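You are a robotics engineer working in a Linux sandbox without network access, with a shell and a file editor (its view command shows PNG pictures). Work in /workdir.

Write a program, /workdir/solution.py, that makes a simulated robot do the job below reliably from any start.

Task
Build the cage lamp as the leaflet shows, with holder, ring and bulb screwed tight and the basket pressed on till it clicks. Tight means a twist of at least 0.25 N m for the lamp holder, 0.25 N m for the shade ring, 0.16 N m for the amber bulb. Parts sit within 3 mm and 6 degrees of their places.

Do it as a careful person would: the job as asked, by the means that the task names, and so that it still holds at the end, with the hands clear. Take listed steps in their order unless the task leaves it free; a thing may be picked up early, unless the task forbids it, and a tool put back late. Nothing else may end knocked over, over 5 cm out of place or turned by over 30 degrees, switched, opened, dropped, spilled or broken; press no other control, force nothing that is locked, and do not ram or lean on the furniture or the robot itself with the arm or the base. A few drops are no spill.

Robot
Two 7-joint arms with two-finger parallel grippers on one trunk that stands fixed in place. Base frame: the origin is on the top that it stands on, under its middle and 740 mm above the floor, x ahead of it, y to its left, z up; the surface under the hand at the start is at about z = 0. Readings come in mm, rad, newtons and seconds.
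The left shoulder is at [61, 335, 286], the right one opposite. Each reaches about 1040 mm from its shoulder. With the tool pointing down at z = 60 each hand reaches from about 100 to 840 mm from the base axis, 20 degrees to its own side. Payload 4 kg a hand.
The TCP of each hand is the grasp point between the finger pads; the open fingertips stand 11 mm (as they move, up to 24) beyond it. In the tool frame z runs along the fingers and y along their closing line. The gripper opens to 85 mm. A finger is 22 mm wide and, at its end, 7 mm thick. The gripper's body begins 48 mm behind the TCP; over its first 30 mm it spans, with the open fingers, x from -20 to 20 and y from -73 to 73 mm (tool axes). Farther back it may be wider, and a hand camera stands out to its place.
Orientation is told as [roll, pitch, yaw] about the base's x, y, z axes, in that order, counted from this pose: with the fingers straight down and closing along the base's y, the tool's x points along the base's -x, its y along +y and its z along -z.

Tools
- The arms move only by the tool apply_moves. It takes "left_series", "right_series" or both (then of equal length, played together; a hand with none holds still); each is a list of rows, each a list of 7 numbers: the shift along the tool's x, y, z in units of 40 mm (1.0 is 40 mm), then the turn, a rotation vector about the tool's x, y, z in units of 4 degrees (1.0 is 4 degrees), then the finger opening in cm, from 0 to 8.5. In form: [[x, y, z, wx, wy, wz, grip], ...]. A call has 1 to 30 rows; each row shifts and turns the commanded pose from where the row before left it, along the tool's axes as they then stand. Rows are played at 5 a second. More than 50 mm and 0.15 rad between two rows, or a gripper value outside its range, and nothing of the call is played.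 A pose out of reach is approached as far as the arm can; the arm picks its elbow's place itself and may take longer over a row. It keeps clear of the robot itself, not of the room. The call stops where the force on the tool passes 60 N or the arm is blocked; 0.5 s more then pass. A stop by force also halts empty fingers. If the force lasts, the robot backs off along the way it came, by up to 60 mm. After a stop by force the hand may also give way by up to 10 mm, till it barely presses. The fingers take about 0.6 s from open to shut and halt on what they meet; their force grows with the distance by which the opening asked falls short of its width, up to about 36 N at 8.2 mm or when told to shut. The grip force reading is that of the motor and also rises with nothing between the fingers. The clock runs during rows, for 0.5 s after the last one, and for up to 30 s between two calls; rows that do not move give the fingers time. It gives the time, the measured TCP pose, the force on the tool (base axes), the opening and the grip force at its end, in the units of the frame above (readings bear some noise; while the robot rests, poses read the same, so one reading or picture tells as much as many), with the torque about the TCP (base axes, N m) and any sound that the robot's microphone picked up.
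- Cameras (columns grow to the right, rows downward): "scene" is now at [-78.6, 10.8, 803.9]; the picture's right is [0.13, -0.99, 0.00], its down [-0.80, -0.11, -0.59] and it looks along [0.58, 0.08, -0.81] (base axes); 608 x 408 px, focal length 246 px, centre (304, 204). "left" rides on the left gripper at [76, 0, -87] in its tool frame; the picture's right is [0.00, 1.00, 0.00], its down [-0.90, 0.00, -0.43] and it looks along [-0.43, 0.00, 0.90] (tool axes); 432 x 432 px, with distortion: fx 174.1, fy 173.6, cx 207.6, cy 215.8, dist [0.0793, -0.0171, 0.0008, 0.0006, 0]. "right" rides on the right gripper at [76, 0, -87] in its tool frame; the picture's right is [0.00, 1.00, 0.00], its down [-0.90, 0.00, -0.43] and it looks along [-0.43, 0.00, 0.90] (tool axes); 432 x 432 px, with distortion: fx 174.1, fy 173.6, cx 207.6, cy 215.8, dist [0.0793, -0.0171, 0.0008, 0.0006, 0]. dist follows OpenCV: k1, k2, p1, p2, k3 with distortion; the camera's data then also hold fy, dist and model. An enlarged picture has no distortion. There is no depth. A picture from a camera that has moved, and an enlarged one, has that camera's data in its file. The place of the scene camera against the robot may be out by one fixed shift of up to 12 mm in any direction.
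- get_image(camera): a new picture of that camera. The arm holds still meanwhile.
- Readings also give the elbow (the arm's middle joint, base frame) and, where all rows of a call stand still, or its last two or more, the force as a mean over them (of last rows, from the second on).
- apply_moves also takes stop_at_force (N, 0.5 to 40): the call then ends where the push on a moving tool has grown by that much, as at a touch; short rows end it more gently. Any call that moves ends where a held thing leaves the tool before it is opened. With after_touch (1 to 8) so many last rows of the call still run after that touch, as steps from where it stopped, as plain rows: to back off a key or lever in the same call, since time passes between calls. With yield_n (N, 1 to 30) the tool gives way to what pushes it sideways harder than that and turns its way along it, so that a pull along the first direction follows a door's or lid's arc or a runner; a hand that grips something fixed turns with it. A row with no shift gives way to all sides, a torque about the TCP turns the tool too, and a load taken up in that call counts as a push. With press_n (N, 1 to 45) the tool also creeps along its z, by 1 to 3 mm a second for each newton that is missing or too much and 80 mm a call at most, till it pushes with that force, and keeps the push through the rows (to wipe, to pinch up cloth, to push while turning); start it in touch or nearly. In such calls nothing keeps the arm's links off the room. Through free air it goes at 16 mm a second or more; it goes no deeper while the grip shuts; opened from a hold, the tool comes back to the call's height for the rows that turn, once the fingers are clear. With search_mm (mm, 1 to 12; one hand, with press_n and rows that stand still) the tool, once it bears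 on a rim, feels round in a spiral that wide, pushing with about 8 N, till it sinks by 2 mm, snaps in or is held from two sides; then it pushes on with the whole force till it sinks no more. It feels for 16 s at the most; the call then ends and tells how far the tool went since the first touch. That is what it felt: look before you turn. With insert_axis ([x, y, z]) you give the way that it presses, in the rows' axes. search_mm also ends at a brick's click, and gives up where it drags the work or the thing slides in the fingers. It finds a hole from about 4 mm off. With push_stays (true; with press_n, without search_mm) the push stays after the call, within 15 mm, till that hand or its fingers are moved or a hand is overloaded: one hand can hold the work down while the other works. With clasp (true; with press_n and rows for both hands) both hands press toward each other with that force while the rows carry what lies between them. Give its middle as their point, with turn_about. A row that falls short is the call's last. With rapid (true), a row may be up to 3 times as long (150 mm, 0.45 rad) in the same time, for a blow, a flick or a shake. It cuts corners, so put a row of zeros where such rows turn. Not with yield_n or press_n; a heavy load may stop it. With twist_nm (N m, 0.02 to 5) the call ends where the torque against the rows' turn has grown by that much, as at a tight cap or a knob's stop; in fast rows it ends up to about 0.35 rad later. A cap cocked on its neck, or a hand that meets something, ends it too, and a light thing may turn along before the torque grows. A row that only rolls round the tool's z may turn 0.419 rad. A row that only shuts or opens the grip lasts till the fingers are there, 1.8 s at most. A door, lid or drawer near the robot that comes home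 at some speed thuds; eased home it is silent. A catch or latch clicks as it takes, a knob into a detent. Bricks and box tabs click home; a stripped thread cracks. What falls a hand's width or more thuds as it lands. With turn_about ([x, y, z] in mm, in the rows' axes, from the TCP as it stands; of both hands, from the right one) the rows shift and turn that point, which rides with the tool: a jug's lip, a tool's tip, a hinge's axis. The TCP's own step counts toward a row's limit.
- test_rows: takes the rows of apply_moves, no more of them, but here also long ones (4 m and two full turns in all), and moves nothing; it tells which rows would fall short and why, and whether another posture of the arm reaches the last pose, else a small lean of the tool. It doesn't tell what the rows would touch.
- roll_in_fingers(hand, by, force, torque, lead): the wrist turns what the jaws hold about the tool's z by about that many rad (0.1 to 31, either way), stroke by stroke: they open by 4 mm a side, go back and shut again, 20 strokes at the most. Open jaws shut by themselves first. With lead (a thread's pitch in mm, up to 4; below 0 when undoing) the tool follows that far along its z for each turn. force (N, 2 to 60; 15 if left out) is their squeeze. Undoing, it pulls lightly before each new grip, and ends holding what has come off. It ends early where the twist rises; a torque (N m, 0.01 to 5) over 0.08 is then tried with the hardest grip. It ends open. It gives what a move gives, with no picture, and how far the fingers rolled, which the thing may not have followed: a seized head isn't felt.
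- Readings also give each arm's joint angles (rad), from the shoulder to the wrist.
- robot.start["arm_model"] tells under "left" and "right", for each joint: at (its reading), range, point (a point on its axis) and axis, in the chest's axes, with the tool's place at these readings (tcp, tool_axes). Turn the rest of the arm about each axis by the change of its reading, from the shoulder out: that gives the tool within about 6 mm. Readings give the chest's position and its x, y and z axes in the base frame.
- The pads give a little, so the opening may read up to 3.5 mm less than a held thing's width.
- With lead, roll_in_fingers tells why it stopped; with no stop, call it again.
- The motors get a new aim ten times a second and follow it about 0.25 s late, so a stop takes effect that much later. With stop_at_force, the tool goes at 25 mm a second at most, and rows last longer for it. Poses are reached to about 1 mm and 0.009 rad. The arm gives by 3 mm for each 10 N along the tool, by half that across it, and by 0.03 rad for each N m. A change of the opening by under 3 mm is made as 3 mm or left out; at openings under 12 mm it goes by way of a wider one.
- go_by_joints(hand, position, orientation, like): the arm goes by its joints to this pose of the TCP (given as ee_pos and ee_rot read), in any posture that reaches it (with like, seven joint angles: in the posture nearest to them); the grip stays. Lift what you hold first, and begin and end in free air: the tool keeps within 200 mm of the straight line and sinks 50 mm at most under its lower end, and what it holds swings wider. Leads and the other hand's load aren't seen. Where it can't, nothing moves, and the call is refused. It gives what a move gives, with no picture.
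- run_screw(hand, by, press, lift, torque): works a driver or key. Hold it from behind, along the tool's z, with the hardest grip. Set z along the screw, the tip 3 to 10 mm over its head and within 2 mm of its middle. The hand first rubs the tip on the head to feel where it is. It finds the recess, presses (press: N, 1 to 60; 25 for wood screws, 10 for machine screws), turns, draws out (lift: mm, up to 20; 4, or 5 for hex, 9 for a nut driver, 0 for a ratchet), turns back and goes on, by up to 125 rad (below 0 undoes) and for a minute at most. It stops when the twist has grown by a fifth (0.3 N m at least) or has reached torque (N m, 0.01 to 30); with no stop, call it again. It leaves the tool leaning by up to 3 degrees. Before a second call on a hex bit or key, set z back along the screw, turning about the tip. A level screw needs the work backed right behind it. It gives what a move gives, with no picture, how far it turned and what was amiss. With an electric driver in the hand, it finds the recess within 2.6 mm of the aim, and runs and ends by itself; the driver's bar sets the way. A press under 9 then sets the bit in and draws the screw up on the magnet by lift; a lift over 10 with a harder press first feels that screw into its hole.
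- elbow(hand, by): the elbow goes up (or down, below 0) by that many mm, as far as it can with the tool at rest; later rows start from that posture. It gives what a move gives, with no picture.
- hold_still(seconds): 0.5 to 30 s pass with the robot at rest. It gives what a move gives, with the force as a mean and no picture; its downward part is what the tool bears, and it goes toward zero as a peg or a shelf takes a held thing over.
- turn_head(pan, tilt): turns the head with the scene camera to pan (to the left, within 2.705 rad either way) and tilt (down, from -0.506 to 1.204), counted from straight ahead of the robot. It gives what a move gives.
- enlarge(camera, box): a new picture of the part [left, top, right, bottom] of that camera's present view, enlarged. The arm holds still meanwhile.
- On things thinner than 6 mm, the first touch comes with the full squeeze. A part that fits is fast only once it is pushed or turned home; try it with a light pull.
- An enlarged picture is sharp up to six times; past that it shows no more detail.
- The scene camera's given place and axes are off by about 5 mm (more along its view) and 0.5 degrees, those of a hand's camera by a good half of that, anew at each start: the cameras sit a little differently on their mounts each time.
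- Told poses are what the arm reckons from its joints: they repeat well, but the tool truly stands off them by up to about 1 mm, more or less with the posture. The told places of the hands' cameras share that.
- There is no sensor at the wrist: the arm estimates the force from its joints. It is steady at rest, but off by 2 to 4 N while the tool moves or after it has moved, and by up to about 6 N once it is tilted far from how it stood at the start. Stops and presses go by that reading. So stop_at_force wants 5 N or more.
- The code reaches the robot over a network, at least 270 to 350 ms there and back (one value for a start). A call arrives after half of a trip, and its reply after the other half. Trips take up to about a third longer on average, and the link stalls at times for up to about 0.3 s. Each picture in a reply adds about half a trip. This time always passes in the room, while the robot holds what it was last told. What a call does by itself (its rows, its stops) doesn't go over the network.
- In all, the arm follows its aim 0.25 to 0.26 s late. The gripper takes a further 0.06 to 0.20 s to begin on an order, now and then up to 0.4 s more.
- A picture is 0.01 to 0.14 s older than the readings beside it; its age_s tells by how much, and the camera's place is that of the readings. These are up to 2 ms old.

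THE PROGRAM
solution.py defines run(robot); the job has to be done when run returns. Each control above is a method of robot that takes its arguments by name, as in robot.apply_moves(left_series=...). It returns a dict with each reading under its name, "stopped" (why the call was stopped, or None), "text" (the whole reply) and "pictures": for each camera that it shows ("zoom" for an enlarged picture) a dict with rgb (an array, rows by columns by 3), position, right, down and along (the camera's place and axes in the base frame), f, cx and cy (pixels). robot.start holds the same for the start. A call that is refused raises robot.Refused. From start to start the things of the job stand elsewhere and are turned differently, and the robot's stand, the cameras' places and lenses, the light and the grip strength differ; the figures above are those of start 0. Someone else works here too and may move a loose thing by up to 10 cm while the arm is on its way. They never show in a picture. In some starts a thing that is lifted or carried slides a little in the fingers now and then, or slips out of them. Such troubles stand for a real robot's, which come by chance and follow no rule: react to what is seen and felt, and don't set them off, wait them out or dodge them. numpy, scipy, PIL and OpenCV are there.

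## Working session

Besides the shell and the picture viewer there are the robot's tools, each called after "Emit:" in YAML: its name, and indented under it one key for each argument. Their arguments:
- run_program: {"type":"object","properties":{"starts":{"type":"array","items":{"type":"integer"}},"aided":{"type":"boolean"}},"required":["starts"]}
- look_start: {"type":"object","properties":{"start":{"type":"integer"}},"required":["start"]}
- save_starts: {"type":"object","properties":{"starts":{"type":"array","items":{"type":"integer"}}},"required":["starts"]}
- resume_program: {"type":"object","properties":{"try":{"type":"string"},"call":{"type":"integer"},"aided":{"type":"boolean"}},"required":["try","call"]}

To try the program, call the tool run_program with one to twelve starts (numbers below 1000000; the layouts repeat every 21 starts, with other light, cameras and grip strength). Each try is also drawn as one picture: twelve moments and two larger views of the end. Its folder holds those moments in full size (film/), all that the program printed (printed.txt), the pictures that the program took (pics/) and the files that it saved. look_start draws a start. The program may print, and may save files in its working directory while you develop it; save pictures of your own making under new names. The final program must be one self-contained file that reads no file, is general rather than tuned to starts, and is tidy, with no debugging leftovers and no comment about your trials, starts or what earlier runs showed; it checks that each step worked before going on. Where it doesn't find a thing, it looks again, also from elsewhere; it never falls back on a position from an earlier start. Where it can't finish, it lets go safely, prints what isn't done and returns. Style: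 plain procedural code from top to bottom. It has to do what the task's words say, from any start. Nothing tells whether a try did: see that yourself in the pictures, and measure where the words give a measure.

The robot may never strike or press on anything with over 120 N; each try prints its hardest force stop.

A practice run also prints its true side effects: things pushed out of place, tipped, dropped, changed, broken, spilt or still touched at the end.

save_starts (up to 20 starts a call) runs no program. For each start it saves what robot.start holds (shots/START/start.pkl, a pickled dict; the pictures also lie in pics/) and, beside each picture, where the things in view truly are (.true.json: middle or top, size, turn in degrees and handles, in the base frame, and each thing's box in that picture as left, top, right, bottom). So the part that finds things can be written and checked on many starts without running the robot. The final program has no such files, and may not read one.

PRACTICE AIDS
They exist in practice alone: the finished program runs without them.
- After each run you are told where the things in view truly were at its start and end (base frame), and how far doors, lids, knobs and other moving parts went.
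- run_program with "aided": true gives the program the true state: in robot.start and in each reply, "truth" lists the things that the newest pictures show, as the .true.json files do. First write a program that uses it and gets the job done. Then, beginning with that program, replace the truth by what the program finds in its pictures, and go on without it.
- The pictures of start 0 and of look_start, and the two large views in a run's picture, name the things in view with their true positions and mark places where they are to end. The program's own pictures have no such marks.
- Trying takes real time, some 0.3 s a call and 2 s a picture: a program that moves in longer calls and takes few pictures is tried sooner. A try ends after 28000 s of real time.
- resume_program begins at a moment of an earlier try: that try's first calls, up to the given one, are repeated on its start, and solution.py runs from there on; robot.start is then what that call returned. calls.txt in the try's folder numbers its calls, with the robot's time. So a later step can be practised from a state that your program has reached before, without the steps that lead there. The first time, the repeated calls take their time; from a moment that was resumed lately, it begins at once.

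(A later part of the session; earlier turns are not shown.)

```bash
mkdir -p /workdir/dev && cd /workdir && cat > dev/lib0.py <<'E'
import numpy as np, cv2, time, os, pickle
from scipy.spatial.transform import Rotation as Rot
R0=np.diag([-1.,1.,-1.])
S={}
def upd(r):
    S['r']=r
    return r
def pose(h):
    r=S['r']
    return np.array(r[h+'_ee_pos'],float), Rot.from_euler('xyz',r[h+'_ee_rot']).as_matrix()@R0
def rpy(R): return Rot.from_matrix(R@R0.T).as_euler('xyz')
def ori(roll=0,pitch=0,yaw=0): return Rot.from_euler('xyz',[roll,pitch,yaw],degrees=True).as_matrix()@R0
G={'left':8.5,'right':8.5}
def rows_to(p0,Ra,p1,Rb,g,step=45,astep=0.14):
    rv=Rot.from_matrix(Ra.T@Rb).as_rotvec()
    n=max(1,int(np.ceil(max(np.linalg.norm(p1-p0)/step,np.linalg.norm(rv)/astep))))
    rows=[];R=Ra
    for i in range(n):
        d=R.T@((p1-p0)/n)
        rows.append([*(d/40),*(np.degrees(rv/n)/4),g])
        R=R@Rot.from_rotvec(rv/n).as_matrix()
    return [[float(v) for v in r] for r in rows]
def move(robot,h,p,R=None,g=None,step=45,**kw):
    p0,Ra=pose(h)
    if R is None:R=Ra
    if g is not None:G[h]=g
    rows=rows_to(p0,Ra,np.array(p,float),R,G[h],step)
    for i in range(0,len(rows),30):
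        r=upd(robot.apply_moves(**{h+'_series':rows[i:i+30]},**kw))
        if r['stopped']: print('stopped',r['stopped']);break
    q,Q=pose(h)
    print(h,'err',np.round(q-p,1),np.round(np.degrees(Rot.from_matrix(Q@R.T).as_rotvec()),2),'F',r[h+'_wrist_force'],'t',r['t'])
    return r
def save(name,pic):
    cv2.imwrite(name+'.png',pic['rgb'][:,:,::-1])
def proj(pic,P):
    d=np.array(P,float)-pic['position']
    v=np.array([d@pic['right'],d@pic['down'],d@pic['along']])
    x,y=v[0]/v[2],v[1]/v[2]
    if 'dist' in pic:
        k1,k2,p1,p2,k3=pic['dist'];r2=x*x+y*y
        s=1+k1*r2+k2*r2*r2+k3*r2**3
        x,y=x*s+2*p1*x*y+p2*(r2+2*x*x),y*s+p1*(r2+2*y*y)+2*p2*x*y
    return np.array([pic['cx']+pic['f']*x,pic['cy']+pic.get('fy',pic['f'])*y])
E
cat > dev/e1.py <<'E'
def run(robot):
    print(os.getcwd(), os.listdir('.'))
    print([m for m in dir(robot) if not m.startswith('_')])
    upd(robot.start)
    print(robot.start.get('truth'))
    move(robot,'left',[450,350,330])
    r=move(robot,'right',[560,0,280],ori(0,75,0))
    print(r['text']); print(r.keys(), r['pictures'].keys())
    r=robot.get_image(camera='right'); print(r['text'],r.keys())
    pic=r['pictures']['right']
    c=proj(pic,[220,27,150]);print(c)
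    for dx in (-70,0,70):
      for dy in (-35,35):
        r=robot.enlarge(camera='right',box=[int(c[0]+dx-45),int(c[1]+dy-45),int(c[0]+dx+45),int(c[1]+dy+45)])
    print(r['text']); print({k:(v if k!='rgb' else v.shape) for k,v in r['pictures']['zoom'].items()})
    r=robot.enlarge(camera='right',box=[int(c[0]-120),int(c[1]-80),int(c[0]+120),int(c[1]+80)])
    print({k:(v if k!='rgb' else v.shape) for k,v in r['pictures']['zoom'].items()})
E
cat dev/lib0.py dev/e1.py > solution.py
```

```text
(no output)
```

Emit:
run_program:
  starts: [0]
  aided: true

```text
start 0: the program ran to its end; ended at 8 s after 10 calls; force stops 0; side effects: none; picture: runs/004_start0/film.png
truly, at the start (base frame, mm): lamp base middle [460.0, 22.0, 45.0], turned -64.0 degrees; brass stem middle [647.0, -128.0, 27.0], turned 69.0 degrees; holder cup middle [630.0, -211.0, 21.0], turned 99.0 degrees; cage crown middle [461.0, -259.0, 30.0], turned 84.0 degrees; lamp holder middle [644.0, -328.0, 38.0], turned 93.0 degrees; shade ring middle [635.0, 251.0, 16.0], turned 116.0 degrees; amber bulb middle [622.0, 317.0, 32.0], turned -95.0 degrees; cage basket middle [450.0, 303.0, 61.0], turned -32.0 degrees; cage lamp leaflet middle [188.0, 27.0, 133.0], turned 93.0 degrees; lamp stem board middle [498.0, -242.0, 11.0], turned 93.0 degrees; lamp bulb board middle [512.0, 330.0, 14.0], turned 89.0 degrees
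truly, at the end (base frame, mm): lamp base middle [460.0, 22.0, 45.0], turned -64.0 degrees; brass stem middle [647.0, -128.0, 27.0], turned 69.0 degrees; holder cup middle [630.0, -211.0, 21.0], turned 99.0 degrees; cage crown middle [461.0, -259.0, 30.0], turned 84.0 degrees; lamp holder middle [644.0, -328.0, 38.0], turned 93.0 degrees; shade ring middle [635.0, 251.0, 16.0], turned 116.0 degrees; amber bulb middle [622.0, 317.0, 32.0], turned -95.0 degrees; cage basket middle [450.0, 303.0, 61.0], turned -32.0 degrees; lamp bulb board middle [512.0, 330.0, 14.0], turned 89.0 degrees; lamp stem board middle [498.0, -242.0, 11.0], turned 93.0 degrees; cage lamp leaflet middle [188.0, 27.0, 133.0], turned 93.0 degrees
8.0, -242.0, 11.0], 'size': [240.0, 320.0, 21.0], 'yaw': 93.0, 'tilt': 0, 'foot_top_z': [0.0, 21.0]}, {'name': 'lamp bulb board', 'centre': [512.0, 330.0, 14.0], 'size': [240.0, 320.0, 27.0], 'yaw': 89.0, 'tilt': 0, 'foot_top_z': [0.0, 27.0]}]
left err [-0.5 -1.3 -0.5] [0. 0. 0.] F [0.4, -0.4, -1.6] t 2.7
right err [-78.8 -98.6  31.8] [ 3.000e-02 -4.521e+01 -2.000e-01] F [0.3, 0.2, 0.6] t 4.9
t: 4.9
left_ee_pos: [449.5, 349.0, 329.6]
left_ee_rot: [0.0, 0.0, 0.0]
left_wrist_force: [1.0, -0.8, -2.0]
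left_moment: [0.24, 0.15, -0.04]
left_gripper_width: 85.1
left_gripper_force: 0.1
left_joint angles: [-0.497, 0.241, -0.572, 1.552, 0.131, 1.389, 3.058]
left_elbow: [142.0, 382.0, 695.1]
right_ee_pos: [481.2, -98.6, 311.8]
right_ee_rot: [0.002, 0.52, -0.002]
right_wrist_force: [0.3, 0.2, 0.6]
right_moment: [0.15, 0.16, -0.07]
right_gripper_width: 85.1
right_gripper_force: 0.0
right_joint angles: [0.251, 0.843, -0.393, 0.731, 0.012, 2.051, 2.557]
right_elbow: [363.9, -258.1, 568.0]
right hand out of reach, approached as far as the arm can: row 5 (row 5: joint 6 at its end (1 is at the shoulder); short by 22.0 mm and 0.14 rad)
right joints allow a turn about the tool's z of: [5.76, -0.524]
chest position: [-0.1, 0.1, 285.7]
chest axes: [[1.0, 0.0, 0.0], [0.0, 1.0, 0.0], [0.0, 0.0, 1.0]]
head pan, tilt: [0.133, 0.946]
dict_keys(['stopped', 'text', 't', 'left_ee_pos', 'left_ee_rot', 'left_wrist_force', 'left_moment', 'left_gripper_width', 'left_gripper_force', 'left_joint angles', 'left_elbow', 'right_ee_pos', 'right_ee_rot', 'right_wrist_force', 'right_moment', 'right_gripper_width', 'right_gripper_force', 'right_joint angles', 'right_elbow', 'right hand out of reach, approached as far as the arm can', "right joints allow a turn about the tool's z of", 'chest position', 'chest axes', 'head pan, tilt', 'truth', 'pictures']) dict_keys([])
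taken dict_keys(['stopped', 'text', 'taken', 'truth', 'pictures'])
[286.05263759  80.39017121]
5.04 times; it has an f, cx and cy of its own
{'position': array([458.3, -99. , 425.2]), 'right': array([0.0012, 1.    , 0.0011]), 'down': array([ 0.9973, -0.0012, -0.0736]), 'along': array([-0.0736,  0.0011, -0.9973]), 'f': 876.8, 'cx': -484.6, 'cy': 695.9, 'age_s': 0.016, 'rgb': (432, 432, 3)}
{'position': array([458.3, -99. , 425.2]), 'right': array([0.0012, 1.    , 0.0011]), 'down': array([ 0.9973, -0.0011, -0.0736]), 'along': array([-0.0736,  0.0011, -0.9973]), 'f': 332.6, 'cx': 78.5, 'cy': 401.1, 'age_s': 0.046, 'rgb': (432, 432, 3)}
```

```bash
cd /workdir; ls -R runs/004_start0; head -c 1500 runs/004_start0/printed.txt; cat runs/004_start0/calls.txt
```

```text
runs/004_start0:
calls.txt
film
film.png
pics
printed.txt
solution.py

runs/004_start0/film:
00_0s.png
01_0s.png
02_0s.png
03_5s.png
04_5s.png
05_5s.png
06_5s.png
07_5s.png
08_5s.png
09_8s.png
10_8s.png
11_8s.png

runs/004_start0/pics:
000_left.json
000_left.png
000_right.json
000_right.png
000_scene.json
000_scene.png
003_right.json
003_right.png
005_zoom.json
005_zoom.png
006_zoom.json
006_zoom.png
007_zoom.json
007_zoom.png
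008_zoom.json
008_zoom.png
009_zoom.json
009_zoom.png
010_zoom.json
010_zoom.png
011_zoom.json
011_zoom.png
/workdir/runs/004_start0 ['.link', 'solution.py', 'printed.txt', 'pics']
['Refused', 'start']
[{'name': 'lamp base', 'centre': [460.0, 22.0, 45.0], 'size': [160.0, 160.0, 90.0], 'yaw': -64.0, 'tilt': 0, 'foot_top_z': [0.0, 90.0]}, {'name': 'brass stem', 'centre': [647.0, -128.0, 27.0], 'size': [20.0, 20.0, 36.0], 'yaw': 69.0, 'tilt': 0, 'foot_top_z': [9.0, 45.0]}, {'name': 'holder cup', 'centre': [630.0, -211.0, 21.0], 'size': [52.0, 52.0, 23.0], 'yaw': 99.0, 'tilt': 0, 'foot_top_z': [9.0, 32.0]}, {'name': 'cage crown', 'centre': [461.0, -259.0, 30.0], 'size': [179.0, 178.0, 45.0], 'yaw': 84.0, 'tilt': 0, 'foot_top_z': [8.0, 53.0]}, {'name': 'lamp holder', 'centre': [644.0, -328.0, 38.0], 'size': [55.0, 55.0, 58.0], 'yaw': 93.0, 'tilt': 0, 'foot_top_z': [9.0, 67.0]}, {'name': 'shade ring', 'centre': [635.0, 251.0, 16.0], 'size': [54.0, 54.0, 13.0], 'yaw': 116.0, 'tilt': 0, 'foot_top_z': [9.0, 22.0]}, {'name': 'amber bulb', 'centre': [622.0, 317.0, 32.0], 'size': [45.0, 45.0, 99.0], 'yaw': -95.0, 'tilt': 90, 'foot_top_z': [5.0, 58.0]}, {'name': 'cage basket', 'centre': [450.0, 303.0, 61.0], 'size': [194.0, 187.0, 104.0], 'yaw': -32.0, 'tilt': 0, 'foot_top_z': [9.0, 113.0]}, {'name': 'cage lamp leaflet', 'centre': [188.0, 27.0, 133.0], 'size': [420.0, 193.0, 265.0], 'yaw': 93.0, 'tilt': 0, 'foot_top_z': [0.0, 265.0]}, {'name': 'lamp stem board', 'centre': [498.0, -242.0, 11.0], 'size': [240.0, 320.0, 21.0], 'yaw': 93.0, 'tilt': 0, 'foot_top_z': [0.0, 21.0]}, {'name': 'lamp bulb1 2.7 s apply_moves
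2 4.9 s apply_moves
3 5.2 s get_image
4 5.6 s enlarge
5 6.1 s enlarge
6 6.5 s enlarge
7 6.9 s enlarge
8 7.3 s enlarge
9 7.8 s enlarge
10 8.2 s enlarge
```

View /workdir/runs/004_start0/film.png

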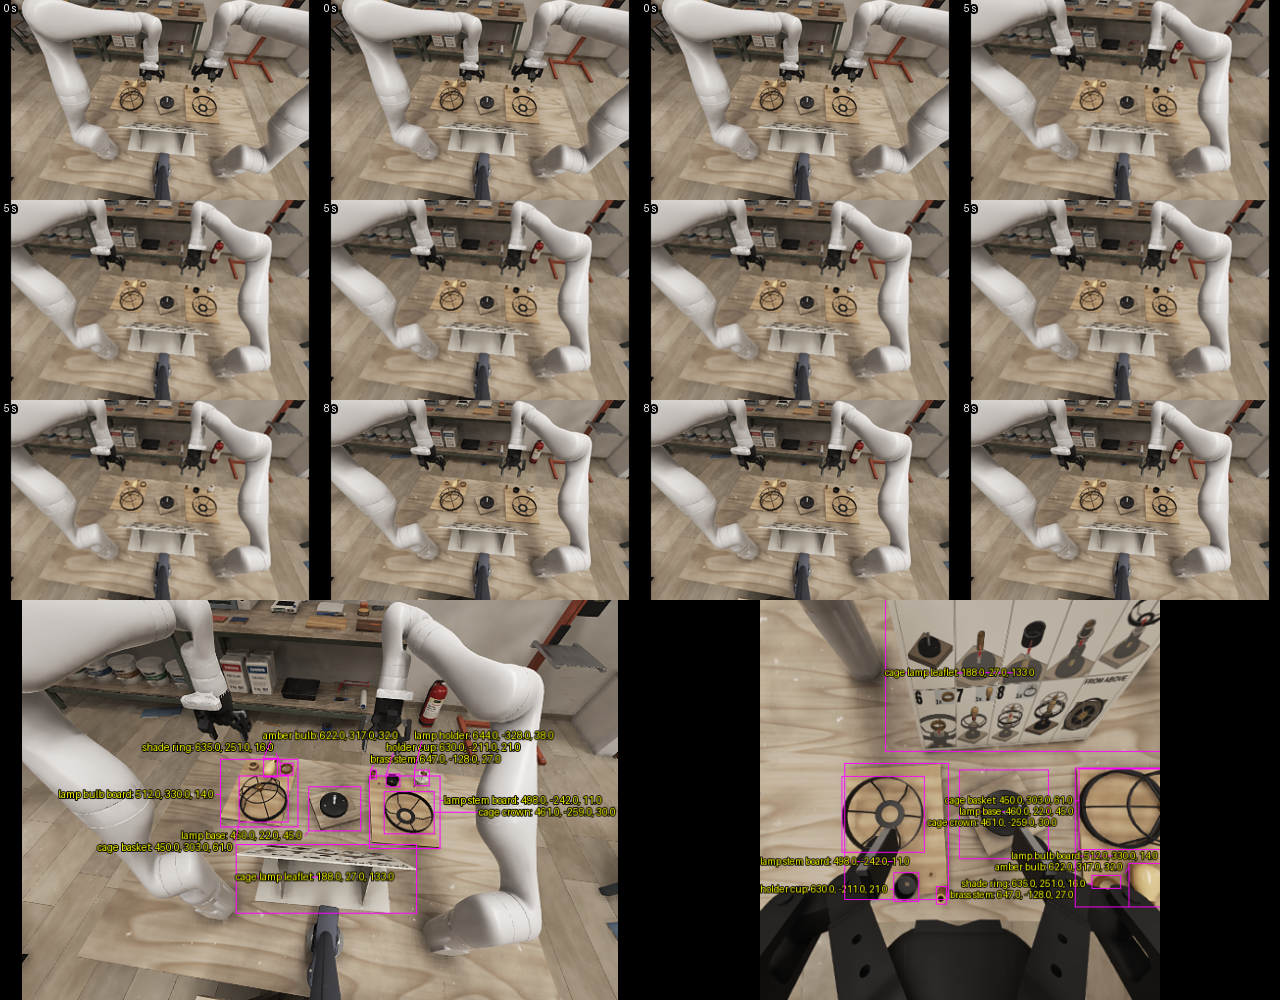

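```bash
cd /workdir && cat > dev/e1.py <<'E'
def zoom(robot,h,pic,P,half):
    c=proj(pic,P)
    r=robot.enlarge(camera=h,box=[int(max(0,c[0]-half)),int(max(0,c[1]-half)),int(min(432,c[0]+half)),int(min(432,c[1]+half))])
    return r['pictures']['zoom']
def run(robot):
    upd(robot.start)
    move(robot,'left',[450,350,330])
    move(robot,'right',[480,-60,280],ori(0,0,-90))
    r=move(robot,'right',[440,27,190],ori(0,-22,-177))
    print(r['text'])
    r=robot.get_image(camera='right')
    pic=r['pictures']['right']
    for z,x in((205,215),(70,260)):
      for y in (-165,-82,0,82,165):
        zoom(robot,'right',pic,[x,27+y,z],48 if z>100 else 42)
    zoom(robot,'right',pic,[240,27,140],160)
E
cat dev/lib0.py dev/e1.py > solution.py
```

```text
(no output)
```

Emit:
run_program:
  starts: [0]

```text
start 0: the program ran to its end; ended at 14 s after 15 calls; force stops 0; side effects: none; picture: runs/005_start0/film.png
truly, at the start (base frame, mm): lamp base middle [460.0, 22.0, 45.0], turned -64.0 degrees; brass stem middle [647.0, -128.0, 27.0], turned 69.0 degrees; holder cup middle [630.0, -211.0, 21.0], turned 99.0 degrees; cage crown middle [461.0, -259.0, 30.0], turned 84.0 degrees; lamp holder middle [644.0, -328.0, 38.0], turned 93.0 degrees; shade ring middle [635.0, 251.0, 16.0], turned 116.0 degrees; amber bulb middle [622.0, 317.0, 32.0], turned -95.0 degrees; cage basket middle [450.0, 303.0, 61.0], turned -32.0 degrees; cage lamp leaflet middle [188.0, 27.0, 133.0], turned 93.0 degrees; lamp stem board middle [498.0, -242.0, 11.0], turned 93.0 degrees; lamp bulb board middle [512.0, 330.0, 14.0], turned 89.0 degrees
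truly, at the end (base frame, mm): lamp base middle [460.0, 22.0, 45.0], turned -64.0 degrees; brass stem middle [647.0, -128.0, 27.0], turned 69.0 degrees; holder cup middle [630.0, -211.0, 21.0], turned 99.0 degrees; cage crown middle [461.0, -259.0, 30.0], turned 84.0 degrees; lamp holder middle [644.0, -328.0, 38.0], turned 93.0 degrees; shade ring middle [635.0, 251.0, 16.0], turned 116.0 degrees; amber bulb middle [622.0, 317.0, 32.0], turned -95.0 degrees; cage basket middle [450.0, 303.0, 61.0], turned -32.0 degrees; cage lamp leaflet middle [188.0, 27.0, 133.0], turned 93.0 degrees; lamp bulb board middle [512.0, 330.0, 14.0], turned 89.0 degrees; lamp stem board middle [498.0, -242.0, 11.0], turned 93.0 degrees
left err [-0.5 -1.3 -0.5] [0. 0. 0.] F [0.4, -0.4, -1.6] t 2.7
right err [0.3 0.1 0. ] [-0.11  0.   -0.07] F [0.9, 1.1, 0.1] t 5.9
right err [0.2 0.2 0.5] [-0.11  0.11  0.06] F [1.2, 0.6, 0.7] t 9.1
t: 9.1
left_ee_pos: [449.5, 348.8, 329.7]
left_ee_rot: [0.0, 0.0, -0.002]
left_wrist_force: [0.4, -0.4, -1.7]
left_moment: [0.16, 0.08, -0.02]
left_gripper_width: 85.1
left_gripper_force: 0.0
left_joint angles: [-0.497, 0.241, -0.572, 1.552, 0.131, 1.389, 3.058]
left_elbow: [142.0, 382.0, 695.1]
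right_ee_pos: [440.2, 27.2, 190.5]
right_ee_rot: [0.002, -0.386, -3.089]
right_wrist_force: [1.2, 0.6, 0.7]
right_moment: [0.05, 0.25, 0.2]
right_gripper_width: 85.1
right_gripper_force: 0.1
right_joint angles: [0.597, 0.845, -0.075, 1.012, -0.157, 1.606, -0.585]
right_elbow: [323.0, -158.1, 565.1]
right joints allow a turn about the tool's z of: [2.793, -4.189]
chest position: [-0.1, 0.1, 285.7]
chest axes: [[1.0, 0.0, 0.0], [0.0, 1.0, 0.0], [0.0, 0.0, 1.0]]
head pan, tilt: [0.133, 0.946]
```

```bash
cd /workdir; ls runs/005_start0/pics/*.png; cat > dev/mont.py <<'E'
import sys,cv2,numpy as np
out=sys.argv[1]; cols=int(sys.argv[2]); fs=sys.argv[3:]
ims=[cv2.imread(f) for f in fs]
h=max(i.shape[0] for i in ims); w=max(i.shape[1] for i in ims)
rows=(len(ims)+cols-1)//cols
M=np.zeros((rows*h,cols*w,3),np.uint8)
for k,i in enumerate(ims):
    r,c=divmod(k,cols); M[r*h:r*h+i.shape[0],c*w:c*w+i.shape[1]]=i
    cv2.putText(M,fs[k].split('/')[-1][:-4],(c*w+3,r*h+12),0,0.4,(0,255,255),1)
cv2.imwrite(out,M)
E
python3 dev/mont.py /tmp/m.png 4 runs/005_start0/pics/004_right.png runs/005_start0/pics/*zoom.png
```

```text
runs/005_start0/pics/000_left.png
runs/005_start0/pics/000_right.png
runs/005_start0/pics/000_scene.png
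runs/005_start0/pics/005_right.png
runs/005_start0/pics/006_zoom.png
runs/005_start0/pics/007_zoom.png
runs/005_start0/pics/008_zoom.png
runs/005_start0/pics/009_zoom.png
runs/005_start0/pics/011_zoom.png
runs/005_start0/pics/012_zoom.png
runs/005_start0/pics/013_zoom.png
runs/005_start0/pics/014_zoom.png
runs/005_start0/pics/015_zoom.png
runs/005_start0/pics/016_zoom.png
runs/005_start0/pics/017_zoom.png[ WARN:0@0.007] global loadsave.cpp:275 findDecoder imread_('runs/005_start0/pics/004_right.png'): can't open/read file: check file path/integrity
Traceback (most recent call last):
  File "/workdir/dev/mont.py", line 4, in <module>
    h=max(i.shape[0] for i in ims); w=max(i.shape[1] for i in ims)
  File "/workdir/dev/mont.py", line 4, in <genexpr>
    h=max(i.shape[0] for i in ims); w=max(i.shape[1] for i in ims)
          ^^^^^^^
AttributeError: 'NoneType' object has no attribute 'shape'
```

View /tmp/m.png

```text
The path /tmp/m.png does not exist. Please provide a valid path.
```

```bash
cd /workdir; python3 dev/mont.py /tmp/m.png 4 runs/005_start0/pics/005_right.png runs/005_start0/pics/*zoom.png
```

```text
(no output)
```

View /tmp/m.png

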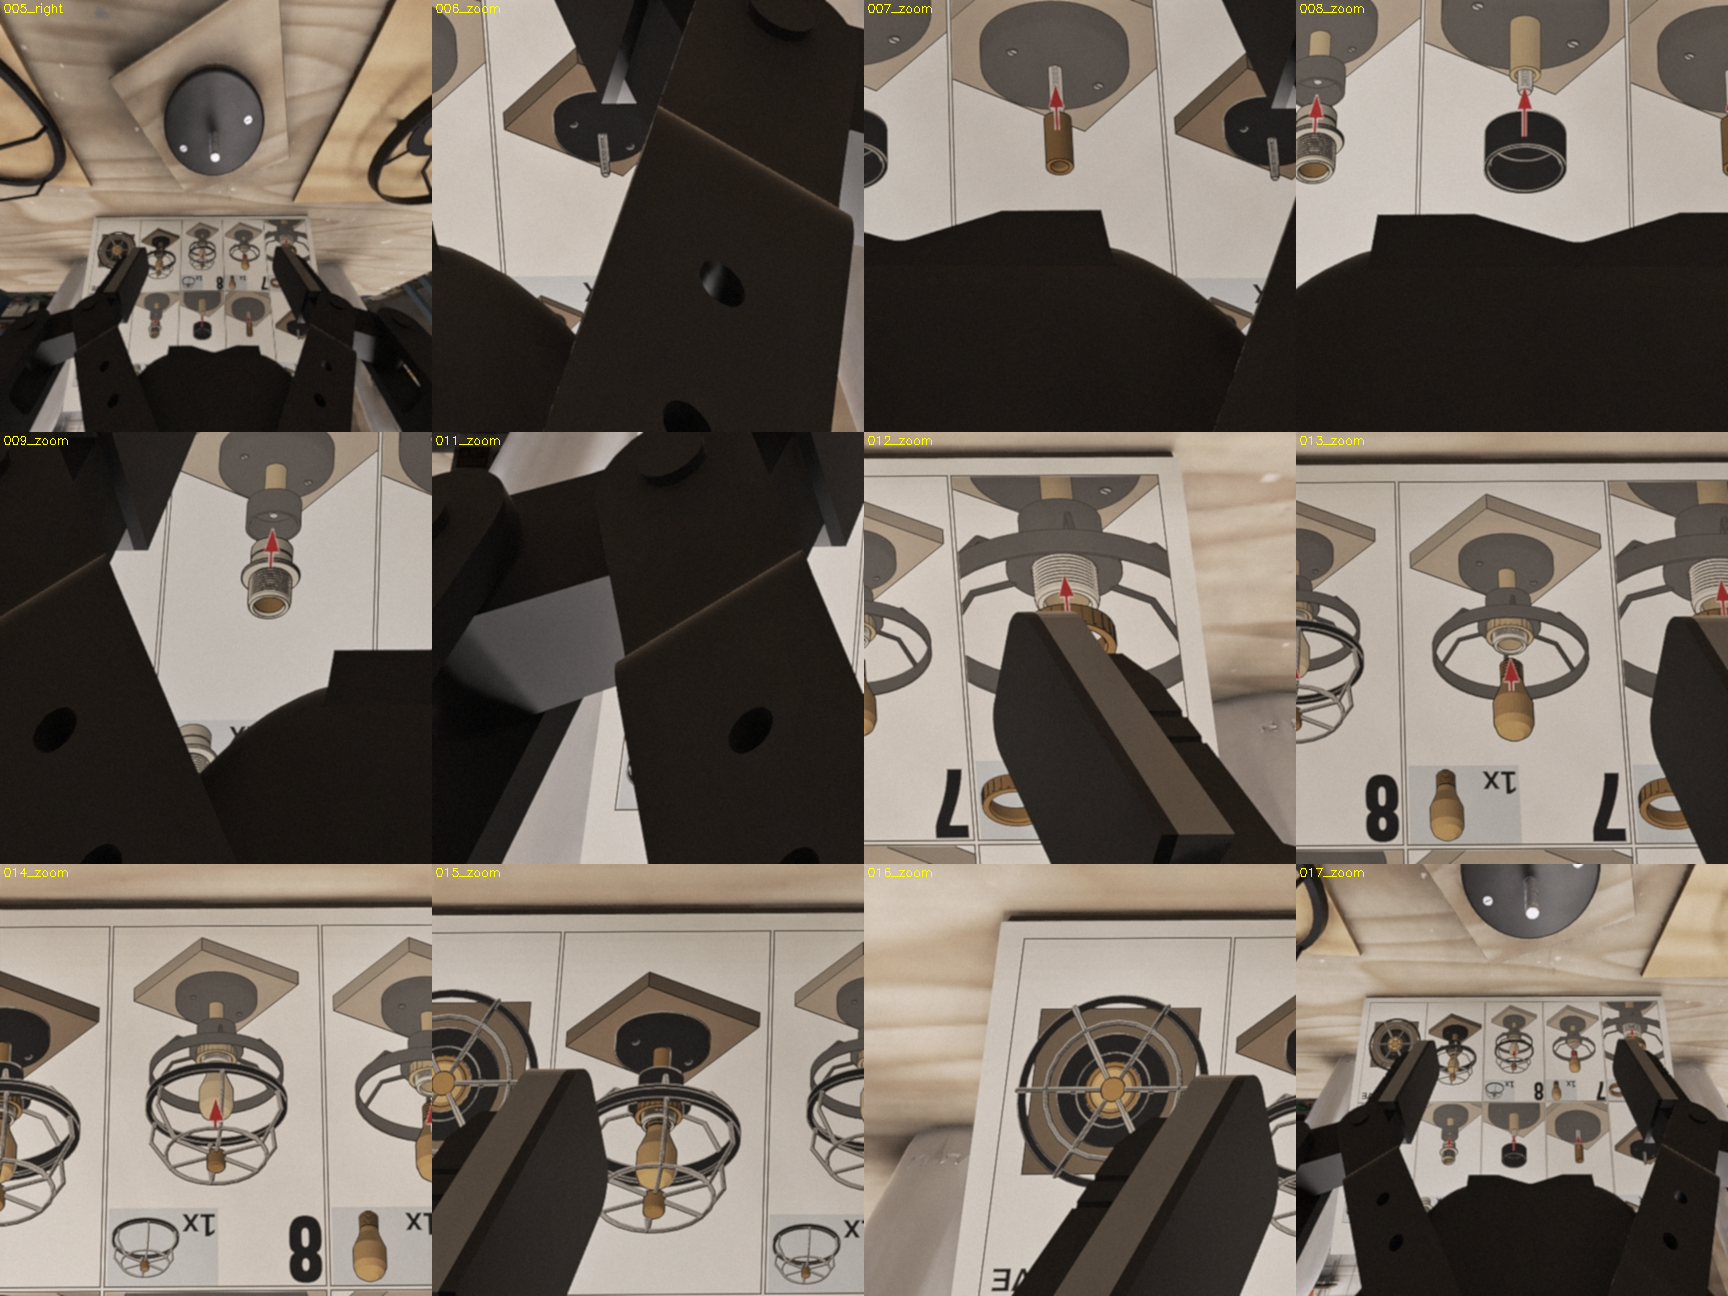

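```bash
cd /workdir && cat >> dev/lib0.py <<'E'
def zoom(robot,h,pic,P,half):
    c=proj(pic,P)
    r=robot.enlarge(camera=h,box=[int(max(0,c[0]-half)),int(max(0,c[1]-half)),int(min(432,c[0]+half)),int(min(432,c[1]+half))])
    return r['pictures']['zoom']
E
cat > dev/e1.py <<'E'
def run(robot):
    upd(robot.start)
    move(robot,'left',[450,350,330])
    move(robot,'right',[480,-60,300],ori(0,0,-90))
    r=move(robot,'right',[350,27,330],ori(0,-32,-177))
    print(r['text'])
    r=robot.get_image(camera='right')
    pic=r['pictures']['right']
    k=0
    for z,x in((205,215),(70,260)):
      for y in (-165,-82,0,82,165):
        z_=zoom(robot,'right',pic,[x,27+y,z],44 if z>100 else 36)
        cv2.imwrite('L%d.png'%k,z_['rgb'][::-1,::-1,::-1]);k+=1
    z_=zoom(robot,'right',pic,[240,27,140],140)
    cv2.imwrite('La.png',z_['rgb'][::-1,::-1,::-1])
E
cat dev/lib0.py dev/e1.py > solution.py
```

```text
(no output)
```

Emit:
run_program:
  starts: [0]

```text
start 0: the program ran to its end; ended at 15 s after 15 calls; force stops 0; side effects: none; picture: runs/006_start0/film.png
truly, at the start (base frame, mm): lamp base middle [460.0, 22.0, 45.0], turned -64.0 degrees; brass stem middle [647.0, -128.0, 27.0], turned 69.0 degrees; holder cup middle [630.0, -211.0, 21.0], turned 99.0 degrees; cage crown middle [461.0, -259.0, 30.0], turned 84.0 degrees; lamp holder middle [644.0, -328.0, 38.0], turned 93.0 degrees; shade ring middle [635.0, 251.0, 16.0], turned 116.0 degrees; amber bulb middle [622.0, 317.0, 32.0], turned -95.0 degrees; cage basket middle [450.0, 303.0, 61.0], turned -32.0 degrees; cage lamp leaflet middle [188.0, 27.0, 133.0], turned 93.0 degrees; lamp stem board middle [498.0, -242.0, 11.0], turned 93.0 degrees; lamp bulb board middle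 [512.0, 330.0, 14.0], turned 89.0 degrees
truly, at the end (base frame, mm): lamp base middle [460.0, 22.0, 45.0], turned -64.0 degrees; brass stem middle [647.0, -128.0, 27.0], turned 69.0 degrees; holder cup middle [630.0, -211.0, 21.0], turned 99.0 degrees; cage crown middle [461.0, -259.0, 30.0], turned 84.0 degrees; lamp holder middle [644.0, -328.0, 38.0], turned 93.0 degrees; shade ring middle [635.0, 251.0, 16.0], turned 116.0 degrees; amber bulb middle [622.0, 317.0, 32.0], turned -95.0 degrees; cage basket middle [450.0, 303.0, 61.0], turned -32.0 degrees; cage lamp leaflet middle [188.0, 27.0, 133.0], turned 93.0 degrees; lamp bulb board middle [512.0, 330.0, 14.0], turned 89.0 degrees; lamp stem board middle [498.0, -242.0, 11.0], turned 93.0 degrees
left err [-0.5 -1.3 -0.5] [0. 0. 0.] F [0.4, -0.4, -1.6] t 2.7
right err [0.  0.4 0.4] [ 0.    0.11 -0.18] F [0.8, 1.2, 0.2] t 5.9
right err [-0.3 -0.7  0.2] [ 0.16 -0.31  0.32] F [0.9, 0.6, 1.6] t 9.3
t: 9.3
left_ee_pos: [449.5, 348.8, 329.7]
left_ee_rot: [0.0, 0.0, -0.002]
left_wrist_force: [0.4, -0.3, -1.7]
left_moment: [0.15, 0.07, -0.02]
left_gripper_width: 85.1
left_gripper_force: 0.0
left_joint angles: [-0.497, 0.241, -0.572, 1.552, 0.131, 1.389, 3.058]
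left_elbow: [142.0, 382.0, 695.1]
right_ee_pos: [349.7, 26.3, 330.2]
right_ee_rot: [-0.003, -0.553, -3.082]
right_wrist_force: [0.9, 0.6, 1.6]
right_moment: [0.08, 0.14, 0.16]
right_gripper_width: 85.1
right_gripper_force: 0.1
right_joint angles: [0.625, 0.693, -0.119, 0.935, -0.281, 1.946, -0.723]
right_elbow: [281.0, -177.1, 610.1]
right joints allow a turn about the tool's z of: [2.443, -4.363]
chest position: [-0.1, 0.1, 285.7]
chest axes: [[1.0, 0.0, 0.0], [0.0, 1.0, 0.0], [0.0, 0.0, 1.0]]
head pan, tilt: [0.133, 0.946]
```

```bash
cd /workdir; python3 dev/mont.py /tmp/m.png 4 runs/006_start0/L*.png
```

```text
(no output)
```

View /tmp/m.png

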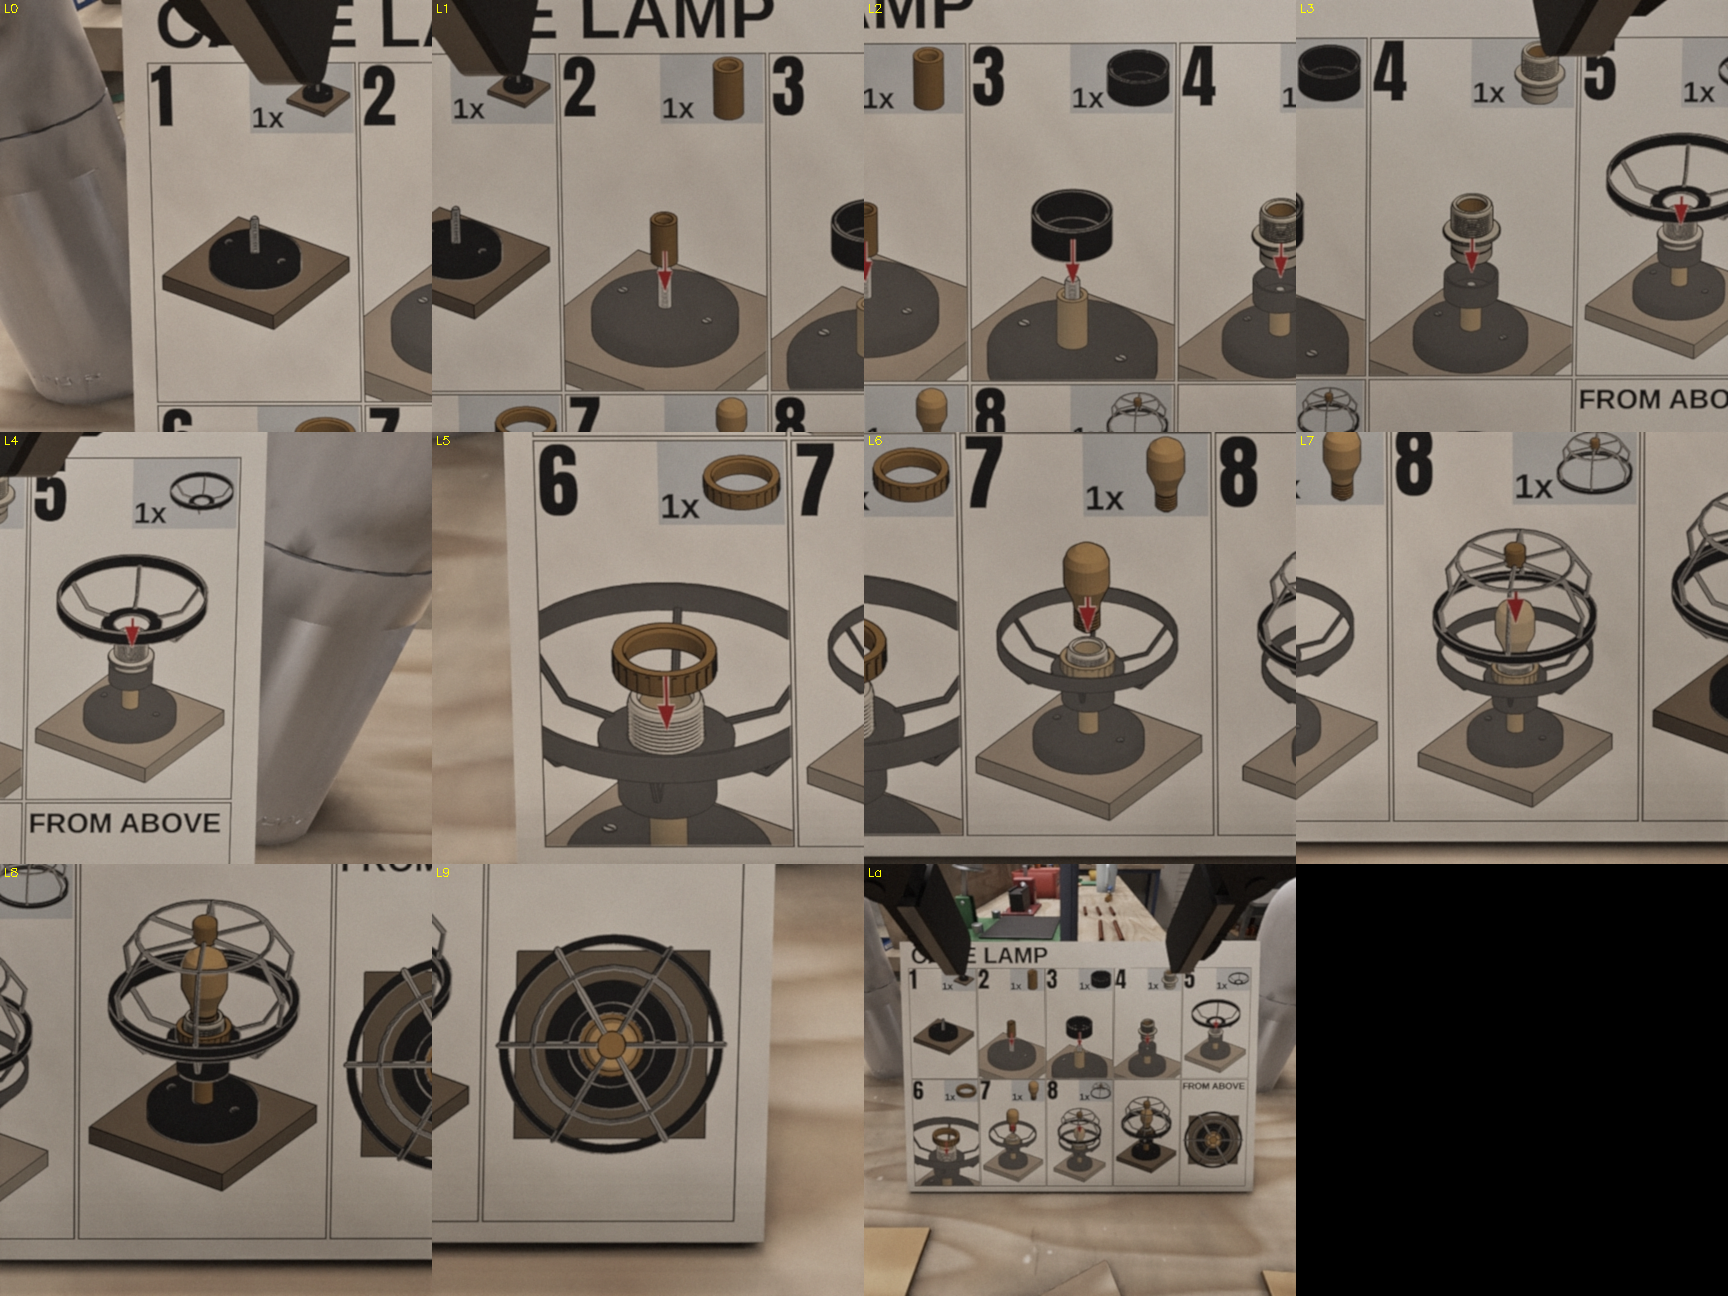

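```bash
cd /workdir && cat > dev/e1.py <<'E'
def view(robot,h,P,yaw,pitch,dist,half,name,up=12):
    R=ori(0,pitch,yaw)
    a=np.radians(25.5-up)
    al=R@np.array([-np.sin(a)-0.0,0,np.cos(a)])
    a=np.radians(25.5+up*0)
    al=R@np.array([-np.sin(np.radians(25.5-up)),0,np.cos(np.radians(25.5-up))])
    cam=np.array(P)-al*dist
    tcp=cam-R@np.array([76,0,-87.])
    print(name,np.round(tcp))
    move(robot,h,tcp,R)
    pic=robot.get_image(camera=h)['pictures'][h]
    z=zoom(robot,h,pic,P,half*174/dist)
    save(name,z); pickle.dump((pic,z),open(name+'.pkl','wb'))
def run(robot):
    upd(robot.start)
    T={t['name']:np.array(t['centre']) for t in robot.start['truth']}
    move(robot,'left',[450,330,330],ori(0,0,-20))
    for n,half,d in (('lamp base',110,300),('cage crown',110,280),('lamp holder',45,210),('holder cup',45,210),('brass stem',45,210)):
        view(robot,'right',T[n],0,10,d,half,'A_'+n.replace(' ','_'))
    for n,half,d in (('brass stem',45,230),('holder cup',45,230),('lamp holder',45,230),('cage crown',110,330)):
        view(robot,'right',T[n],0,-45,d,half,'B_'+n.replace(' ','_'))
    move(robot,'right',[450,-300,330],ori(0,0,0))
    for n,half,d in (('cage basket',120,320),('shade ring',45,210),('amber bulb',65,210)):
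        view(robot,'left',T[n],-20,10,d,half,'A_'+n.replace(' ','_'))
    view(robot,'left',[640,390,15],-20,10,210,45,'A_nest')
    move(robot,'left',[600,330,330],ori(0,0,-90))
    view(robot,'left',T['cage basket'],-120,-30,330,120,'B_basket')
    view(robot,'left',T['amber bulb'],-120,-30,260,100,'B_bulb')
    view(robot,'left',T['lamp base'],-120,-30,330,100,'B_base')
E
cat dev/lib0.py dev/e1.py > solution.py
```

```text
(no output)
```

Emit:
run_program:
  starts: [0]
  aided: true

```text
start 0: the program crashed; ended at 49 s after 51 calls; force stops 0; side effects: none; picture: runs/007_start0/film.png
truly, at the start (base frame, mm): lamp base middle [460.0, 22.0, 45.0], turned -64.0 degrees; brass stem middle [647.0, -128.0, 27.0], turned 69.0 degrees; holder cup middle [630.0, -211.0, 21.0], turned 99.0 degrees; cage crown middle [461.0, -259.0, 30.0], turned 84.0 degrees; lamp holder middle [644.0, -328.0, 38.0], turned 93.0 degrees; shade ring middle [635.0, 251.0, 16.0], turned 116.0 degrees; amber bulb middle [622.0, 317.0, 32.0], turned -95.0 degrees; cage basket middle [450.0, 303.0, 61.0], turned -32.0 degrees; cage lamp leaflet middle [188.0, 27.0, 133.0], turned 93.0 degrees; lamp stem board middle [498.0, -242.0, 11.0], turned 93.0 degrees; lamp bulb board middle [512.0, 330.0, 14.0], turned 89.0 degrees
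truly, at the end (base frame, mm): lamp base middle [460.0, 22.0, 45.0], turned -64.0 degrees; brass stem middle [647.0, -128.0, 27.0], turned 69.0 degrees; holder cup middle [630.0, -211.0, 21.0], turned 99.0 degrees; cage crown middle [461.0, -259.0, 30.0], turned 84.0 degrees; lamp holder middle [644.0, -328.0, 38.0], turned 93.0 degrees; shade ring middle [635.0, 251.0, 16.0], turned 116.0 degrees; amber bulb middle [622.0, 317.0, 32.0], turned -95.0 degrees; cage basket middle [450.0, 303.0, 61.0], turned -32.0 degrees; lamp bulb board middle [512.0, 330.0, 14.0], turned 89.0 degrees; lamp stem board middle [498.0, -242.0, 11.0], turned 93.0 degrees
  149.]
right err [ 0.3  1.5 -0.5] [ 0.23  0.2  -0.04] F [-1.3, -1.1, 1.4] t 9.9
A_holder_cup [ 677. -211.  132.]
right err [-0.4 -0.2 -0.3] [-0.51  0.03 -0.02] F [0.3, -0.4, -0.6] t 12.1
A_brass_stem [ 694. -128.  138.]
right err [-0.4 -0.2  0.9] [-0.    0.08  0.11] F [2.7, -1.4, -1.5] t 14.5
B_brass_stem [ 566. -128.  139.]
right err [ 0.5 -0.8 -0.4] [ 0.16 -0.32  0.05] F [1.4, -2.2, -1.1] t 19.6
B_holder_cup [ 549. -211.  133.]
right err [-0.2  0.4 -0.1] [ 0.04  0.19 -0.07] F [2.0, 0.2, -1.8] t 21.7
B_lamp_holder [ 563. -328.  150.]
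right err [-0.3 -0.4 -0.4] [ 0.08 -0.21  0.2 ] F [-0.7, 0.0, -0.8] t 24.2
B_cage_crown [ 295. -259.  195.]
right err [200.1 -50.9 -33.1] [-0.08 -0.03  0.03] F [1.4, 0.1, -1.8] t 26.9
right err [ 0.  -0.4  0.6] [ 0.4  -0.11  0.17] F [0.9, 0.1, -0.8] t 32.0
A_cage_basket [488. 289. 282.]
left err [ 0.1 -0.1 -0.3] [ 0.27 -0.07 -0.05] F [-1.4, -0.2, -1.0] t 33.2
A_shade_ring [679. 235. 127.]
left err [-0.2 -0.7  1.2] [-0.3   0.32  0.07] F [-1.0, -1.7, -0.7] t 36.1
A_amber_bulb [666. 301. 143.]
left err [ 0.1 -0.3  0.1] [ 0.1  -0.56 -0.04] F [-1.4, -0.7, -1.4] t 38.4
A_nest [684. 374. 126.]
left err [ -4.4 -17.5   3.9] [ 0.13  0.04 -0.02] F [-1.9, -2.4, 0.5] t 41.8
left err [  78.7   26.5 -199.1] [ 8.73  5.91 69.3 ] F [0.6, -0.6, -2.5] t 43.6
B_basket [509. 405. 263.]
left err [ 167.6  -47.6 -131.2] [42.01 15.19 94.49] F [0.3, -0.5, -0.3] t 44.6
B_bulb [657. 377. 183.]
left err [ 19.7 -19.4 -51.5] [42.13 15.25 94.52] F [-0.4, -0.6, -1.1] t 46.4
B_base [519. 124. 247.]
left err [ 152.1  227.5 -113.1] [40.39 14.41 91.84] F [-0.1, 0.4, -0.6] t 48.3
Traceback (most recent call last):
  File "solution.py", line 77, in run
    view(robot,'left',T['lamp base'],-120,-30,330,100,'B_base')
    ~~~~^^^^^^^^^^^^^^^^^^^^^^^^^^^^^^^^^^^^^^^^^^^^^^^^^^^^^^^
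  File "solution.py", line 60, in view
    z=zoom(robot,h,pic,P,half*174/dist)
  File "solution.py", line 47, in zoom
    r=robot.enlarge(camera=h,box=[int(max(0,c[0]-half)),int(max(0,c[1]-half)),int(min(432,c[0]+half)),int(min(432,c[1]+half))])
Refused: -105 is not a number from 0 to 432
```

```bash
cd /workdir; cat runs/007_start0/printed.txt; python3 dev/mont.py /tmp/m.png 4 runs/007_start0/[AB]*.png
```

```text
left err [-0.4  0.7  0.4] [-0.27  0.1   0.23] F [-0.5, 0.1, -2.8] t 2.1
A_lamp_base [501.  22. 246.]
right err [-0.1  0.5 -1.1] [-0.11  0.03 -0.15] F [2.1, -2.2, -0.7] t 3.9
A_cage_crown [ 504. -259.  211.]
right err [ 1.  -1.2  0.6] [ 0.11 -0.09 -0.02] F [0.3, 0.7, -0.8] t 7.2
A_lamp_holder [ 691. -328.  149.]
right err [ 0.3  1.5 -0.5] [ 0.23  0.2  -0.04] F [-1.3, -1.1, 1.4] t 9.9
A_holder_cup [ 677. -211.  132.]
right err [-0.4 -0.2 -0.3] [-0.51  0.03 -0.02] F [0.3, -0.4, -0.6] t 12.1
A_brass_stem [ 694. -128.  138.]
right err [-0.4 -0.2  0.9] [-0.    0.08  0.11] F [2.7, -1.4, -1.5] t 14.5
B_brass_stem [ 566. -128.  139.]
right err [ 0.5 -0.8 -0.4] [ 0.16 -0.32  0.05] F [1.4, -2.2, -1.1] t 19.6
B_holder_cup [ 549. -211.  133.]
right err [-0.2  0.4 -0.1] [ 0.04  0.19 -0.07] F [2.0, 0.2, -1.8] t 21.7
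B_lamp_holder [ 563. -328.  150.]
right err [-0.3 -0.4 -0.4] [ 0.08 -0.21  0.2 ] F [-0.7, 0.0, -0.8] t 24.2
B_cage_crown [ 295. -259.  195.]
right err [200.1 -50.9 -33.1] [-0.08 -0.03  0.03] F [1.4, 0.1, -1.8] t 26.9
right err [ 0.  -0.4  0.6] [ 0.4  -0.11  0.17] F [0.9, 0.1, -0.8] t 32.0
A_cage_basket [488. 289. 282.]
left err [ 0.1 -0.1 -0.3] [ 0.27 -0.07 -0.05] F [-1.4, -0.2, -1.0] t 33.2
A_shade_ring [679. 235. 127.]
left err [-0.2 -0.7  1.2] [-0.3   0.32  0.07] F [-1.0, -1.7, -0.7] t 36.1
A_amber_bulb [666. 301. 143.]
left err [ 0.1 -0.3  0.1] [ 0.1  -0.56 -0.04] F [-1.4, -0.7, -1.4] t 38.4
A_nest [684. 374. 126.]
left err [ -4.4 -17.5   3.9] [ 0.13  0.04 -0.02] F [-1.9, -2.4, 0.5] t 41.8
left err [  78.7   26.5 -199.1] [ 8.73  5.91 69.3 ] F [0.6, -0.6, -2.5] t 43.6
B_basket [509. 405. 263.]
left err [ 167.6  -47.6 -131.2] [42.01 15.19 94.49] F [0.3, -0.5, -0.3] t 44.6
B_bulb [657. 377. 183.]
left err [ 19.7 -19.4 -51.5] [42.13 15.25 94.52] F [-0.4, -0.6, -1.1] t 46.4
B_base [519. 124. 247.]
left err [ 152.1  227.5 -113.1] [40.39 14.41 91.84] F [-0.1, 0.4, -0.6] t 48.3
Traceback (most recent call last):
  File "solution.py", line 77, in run
    view(robot,'left',T['lamp base'],-120,-30,330,100,'B_base')
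    ~~~~^^^^^^^^^^^^^^^^^^^^^^^^^^^^^^^^^^^^^^^^^^^^^^^^^^^^^^^
  File "solution.py", line 60, in view
    z=zoom(robot,h,pic,P,half*174/dist)
  File "solution.py", line 47, in zoom
    r=robot.enlarge(camera=h,box=[int(max(0,c[0]-half)),int(max(0,c[1]-half)),int(min(432,c[0]+half)),int(min(432,c[1]+half))])
Refused: -105 is not a number from 0 to 432
```

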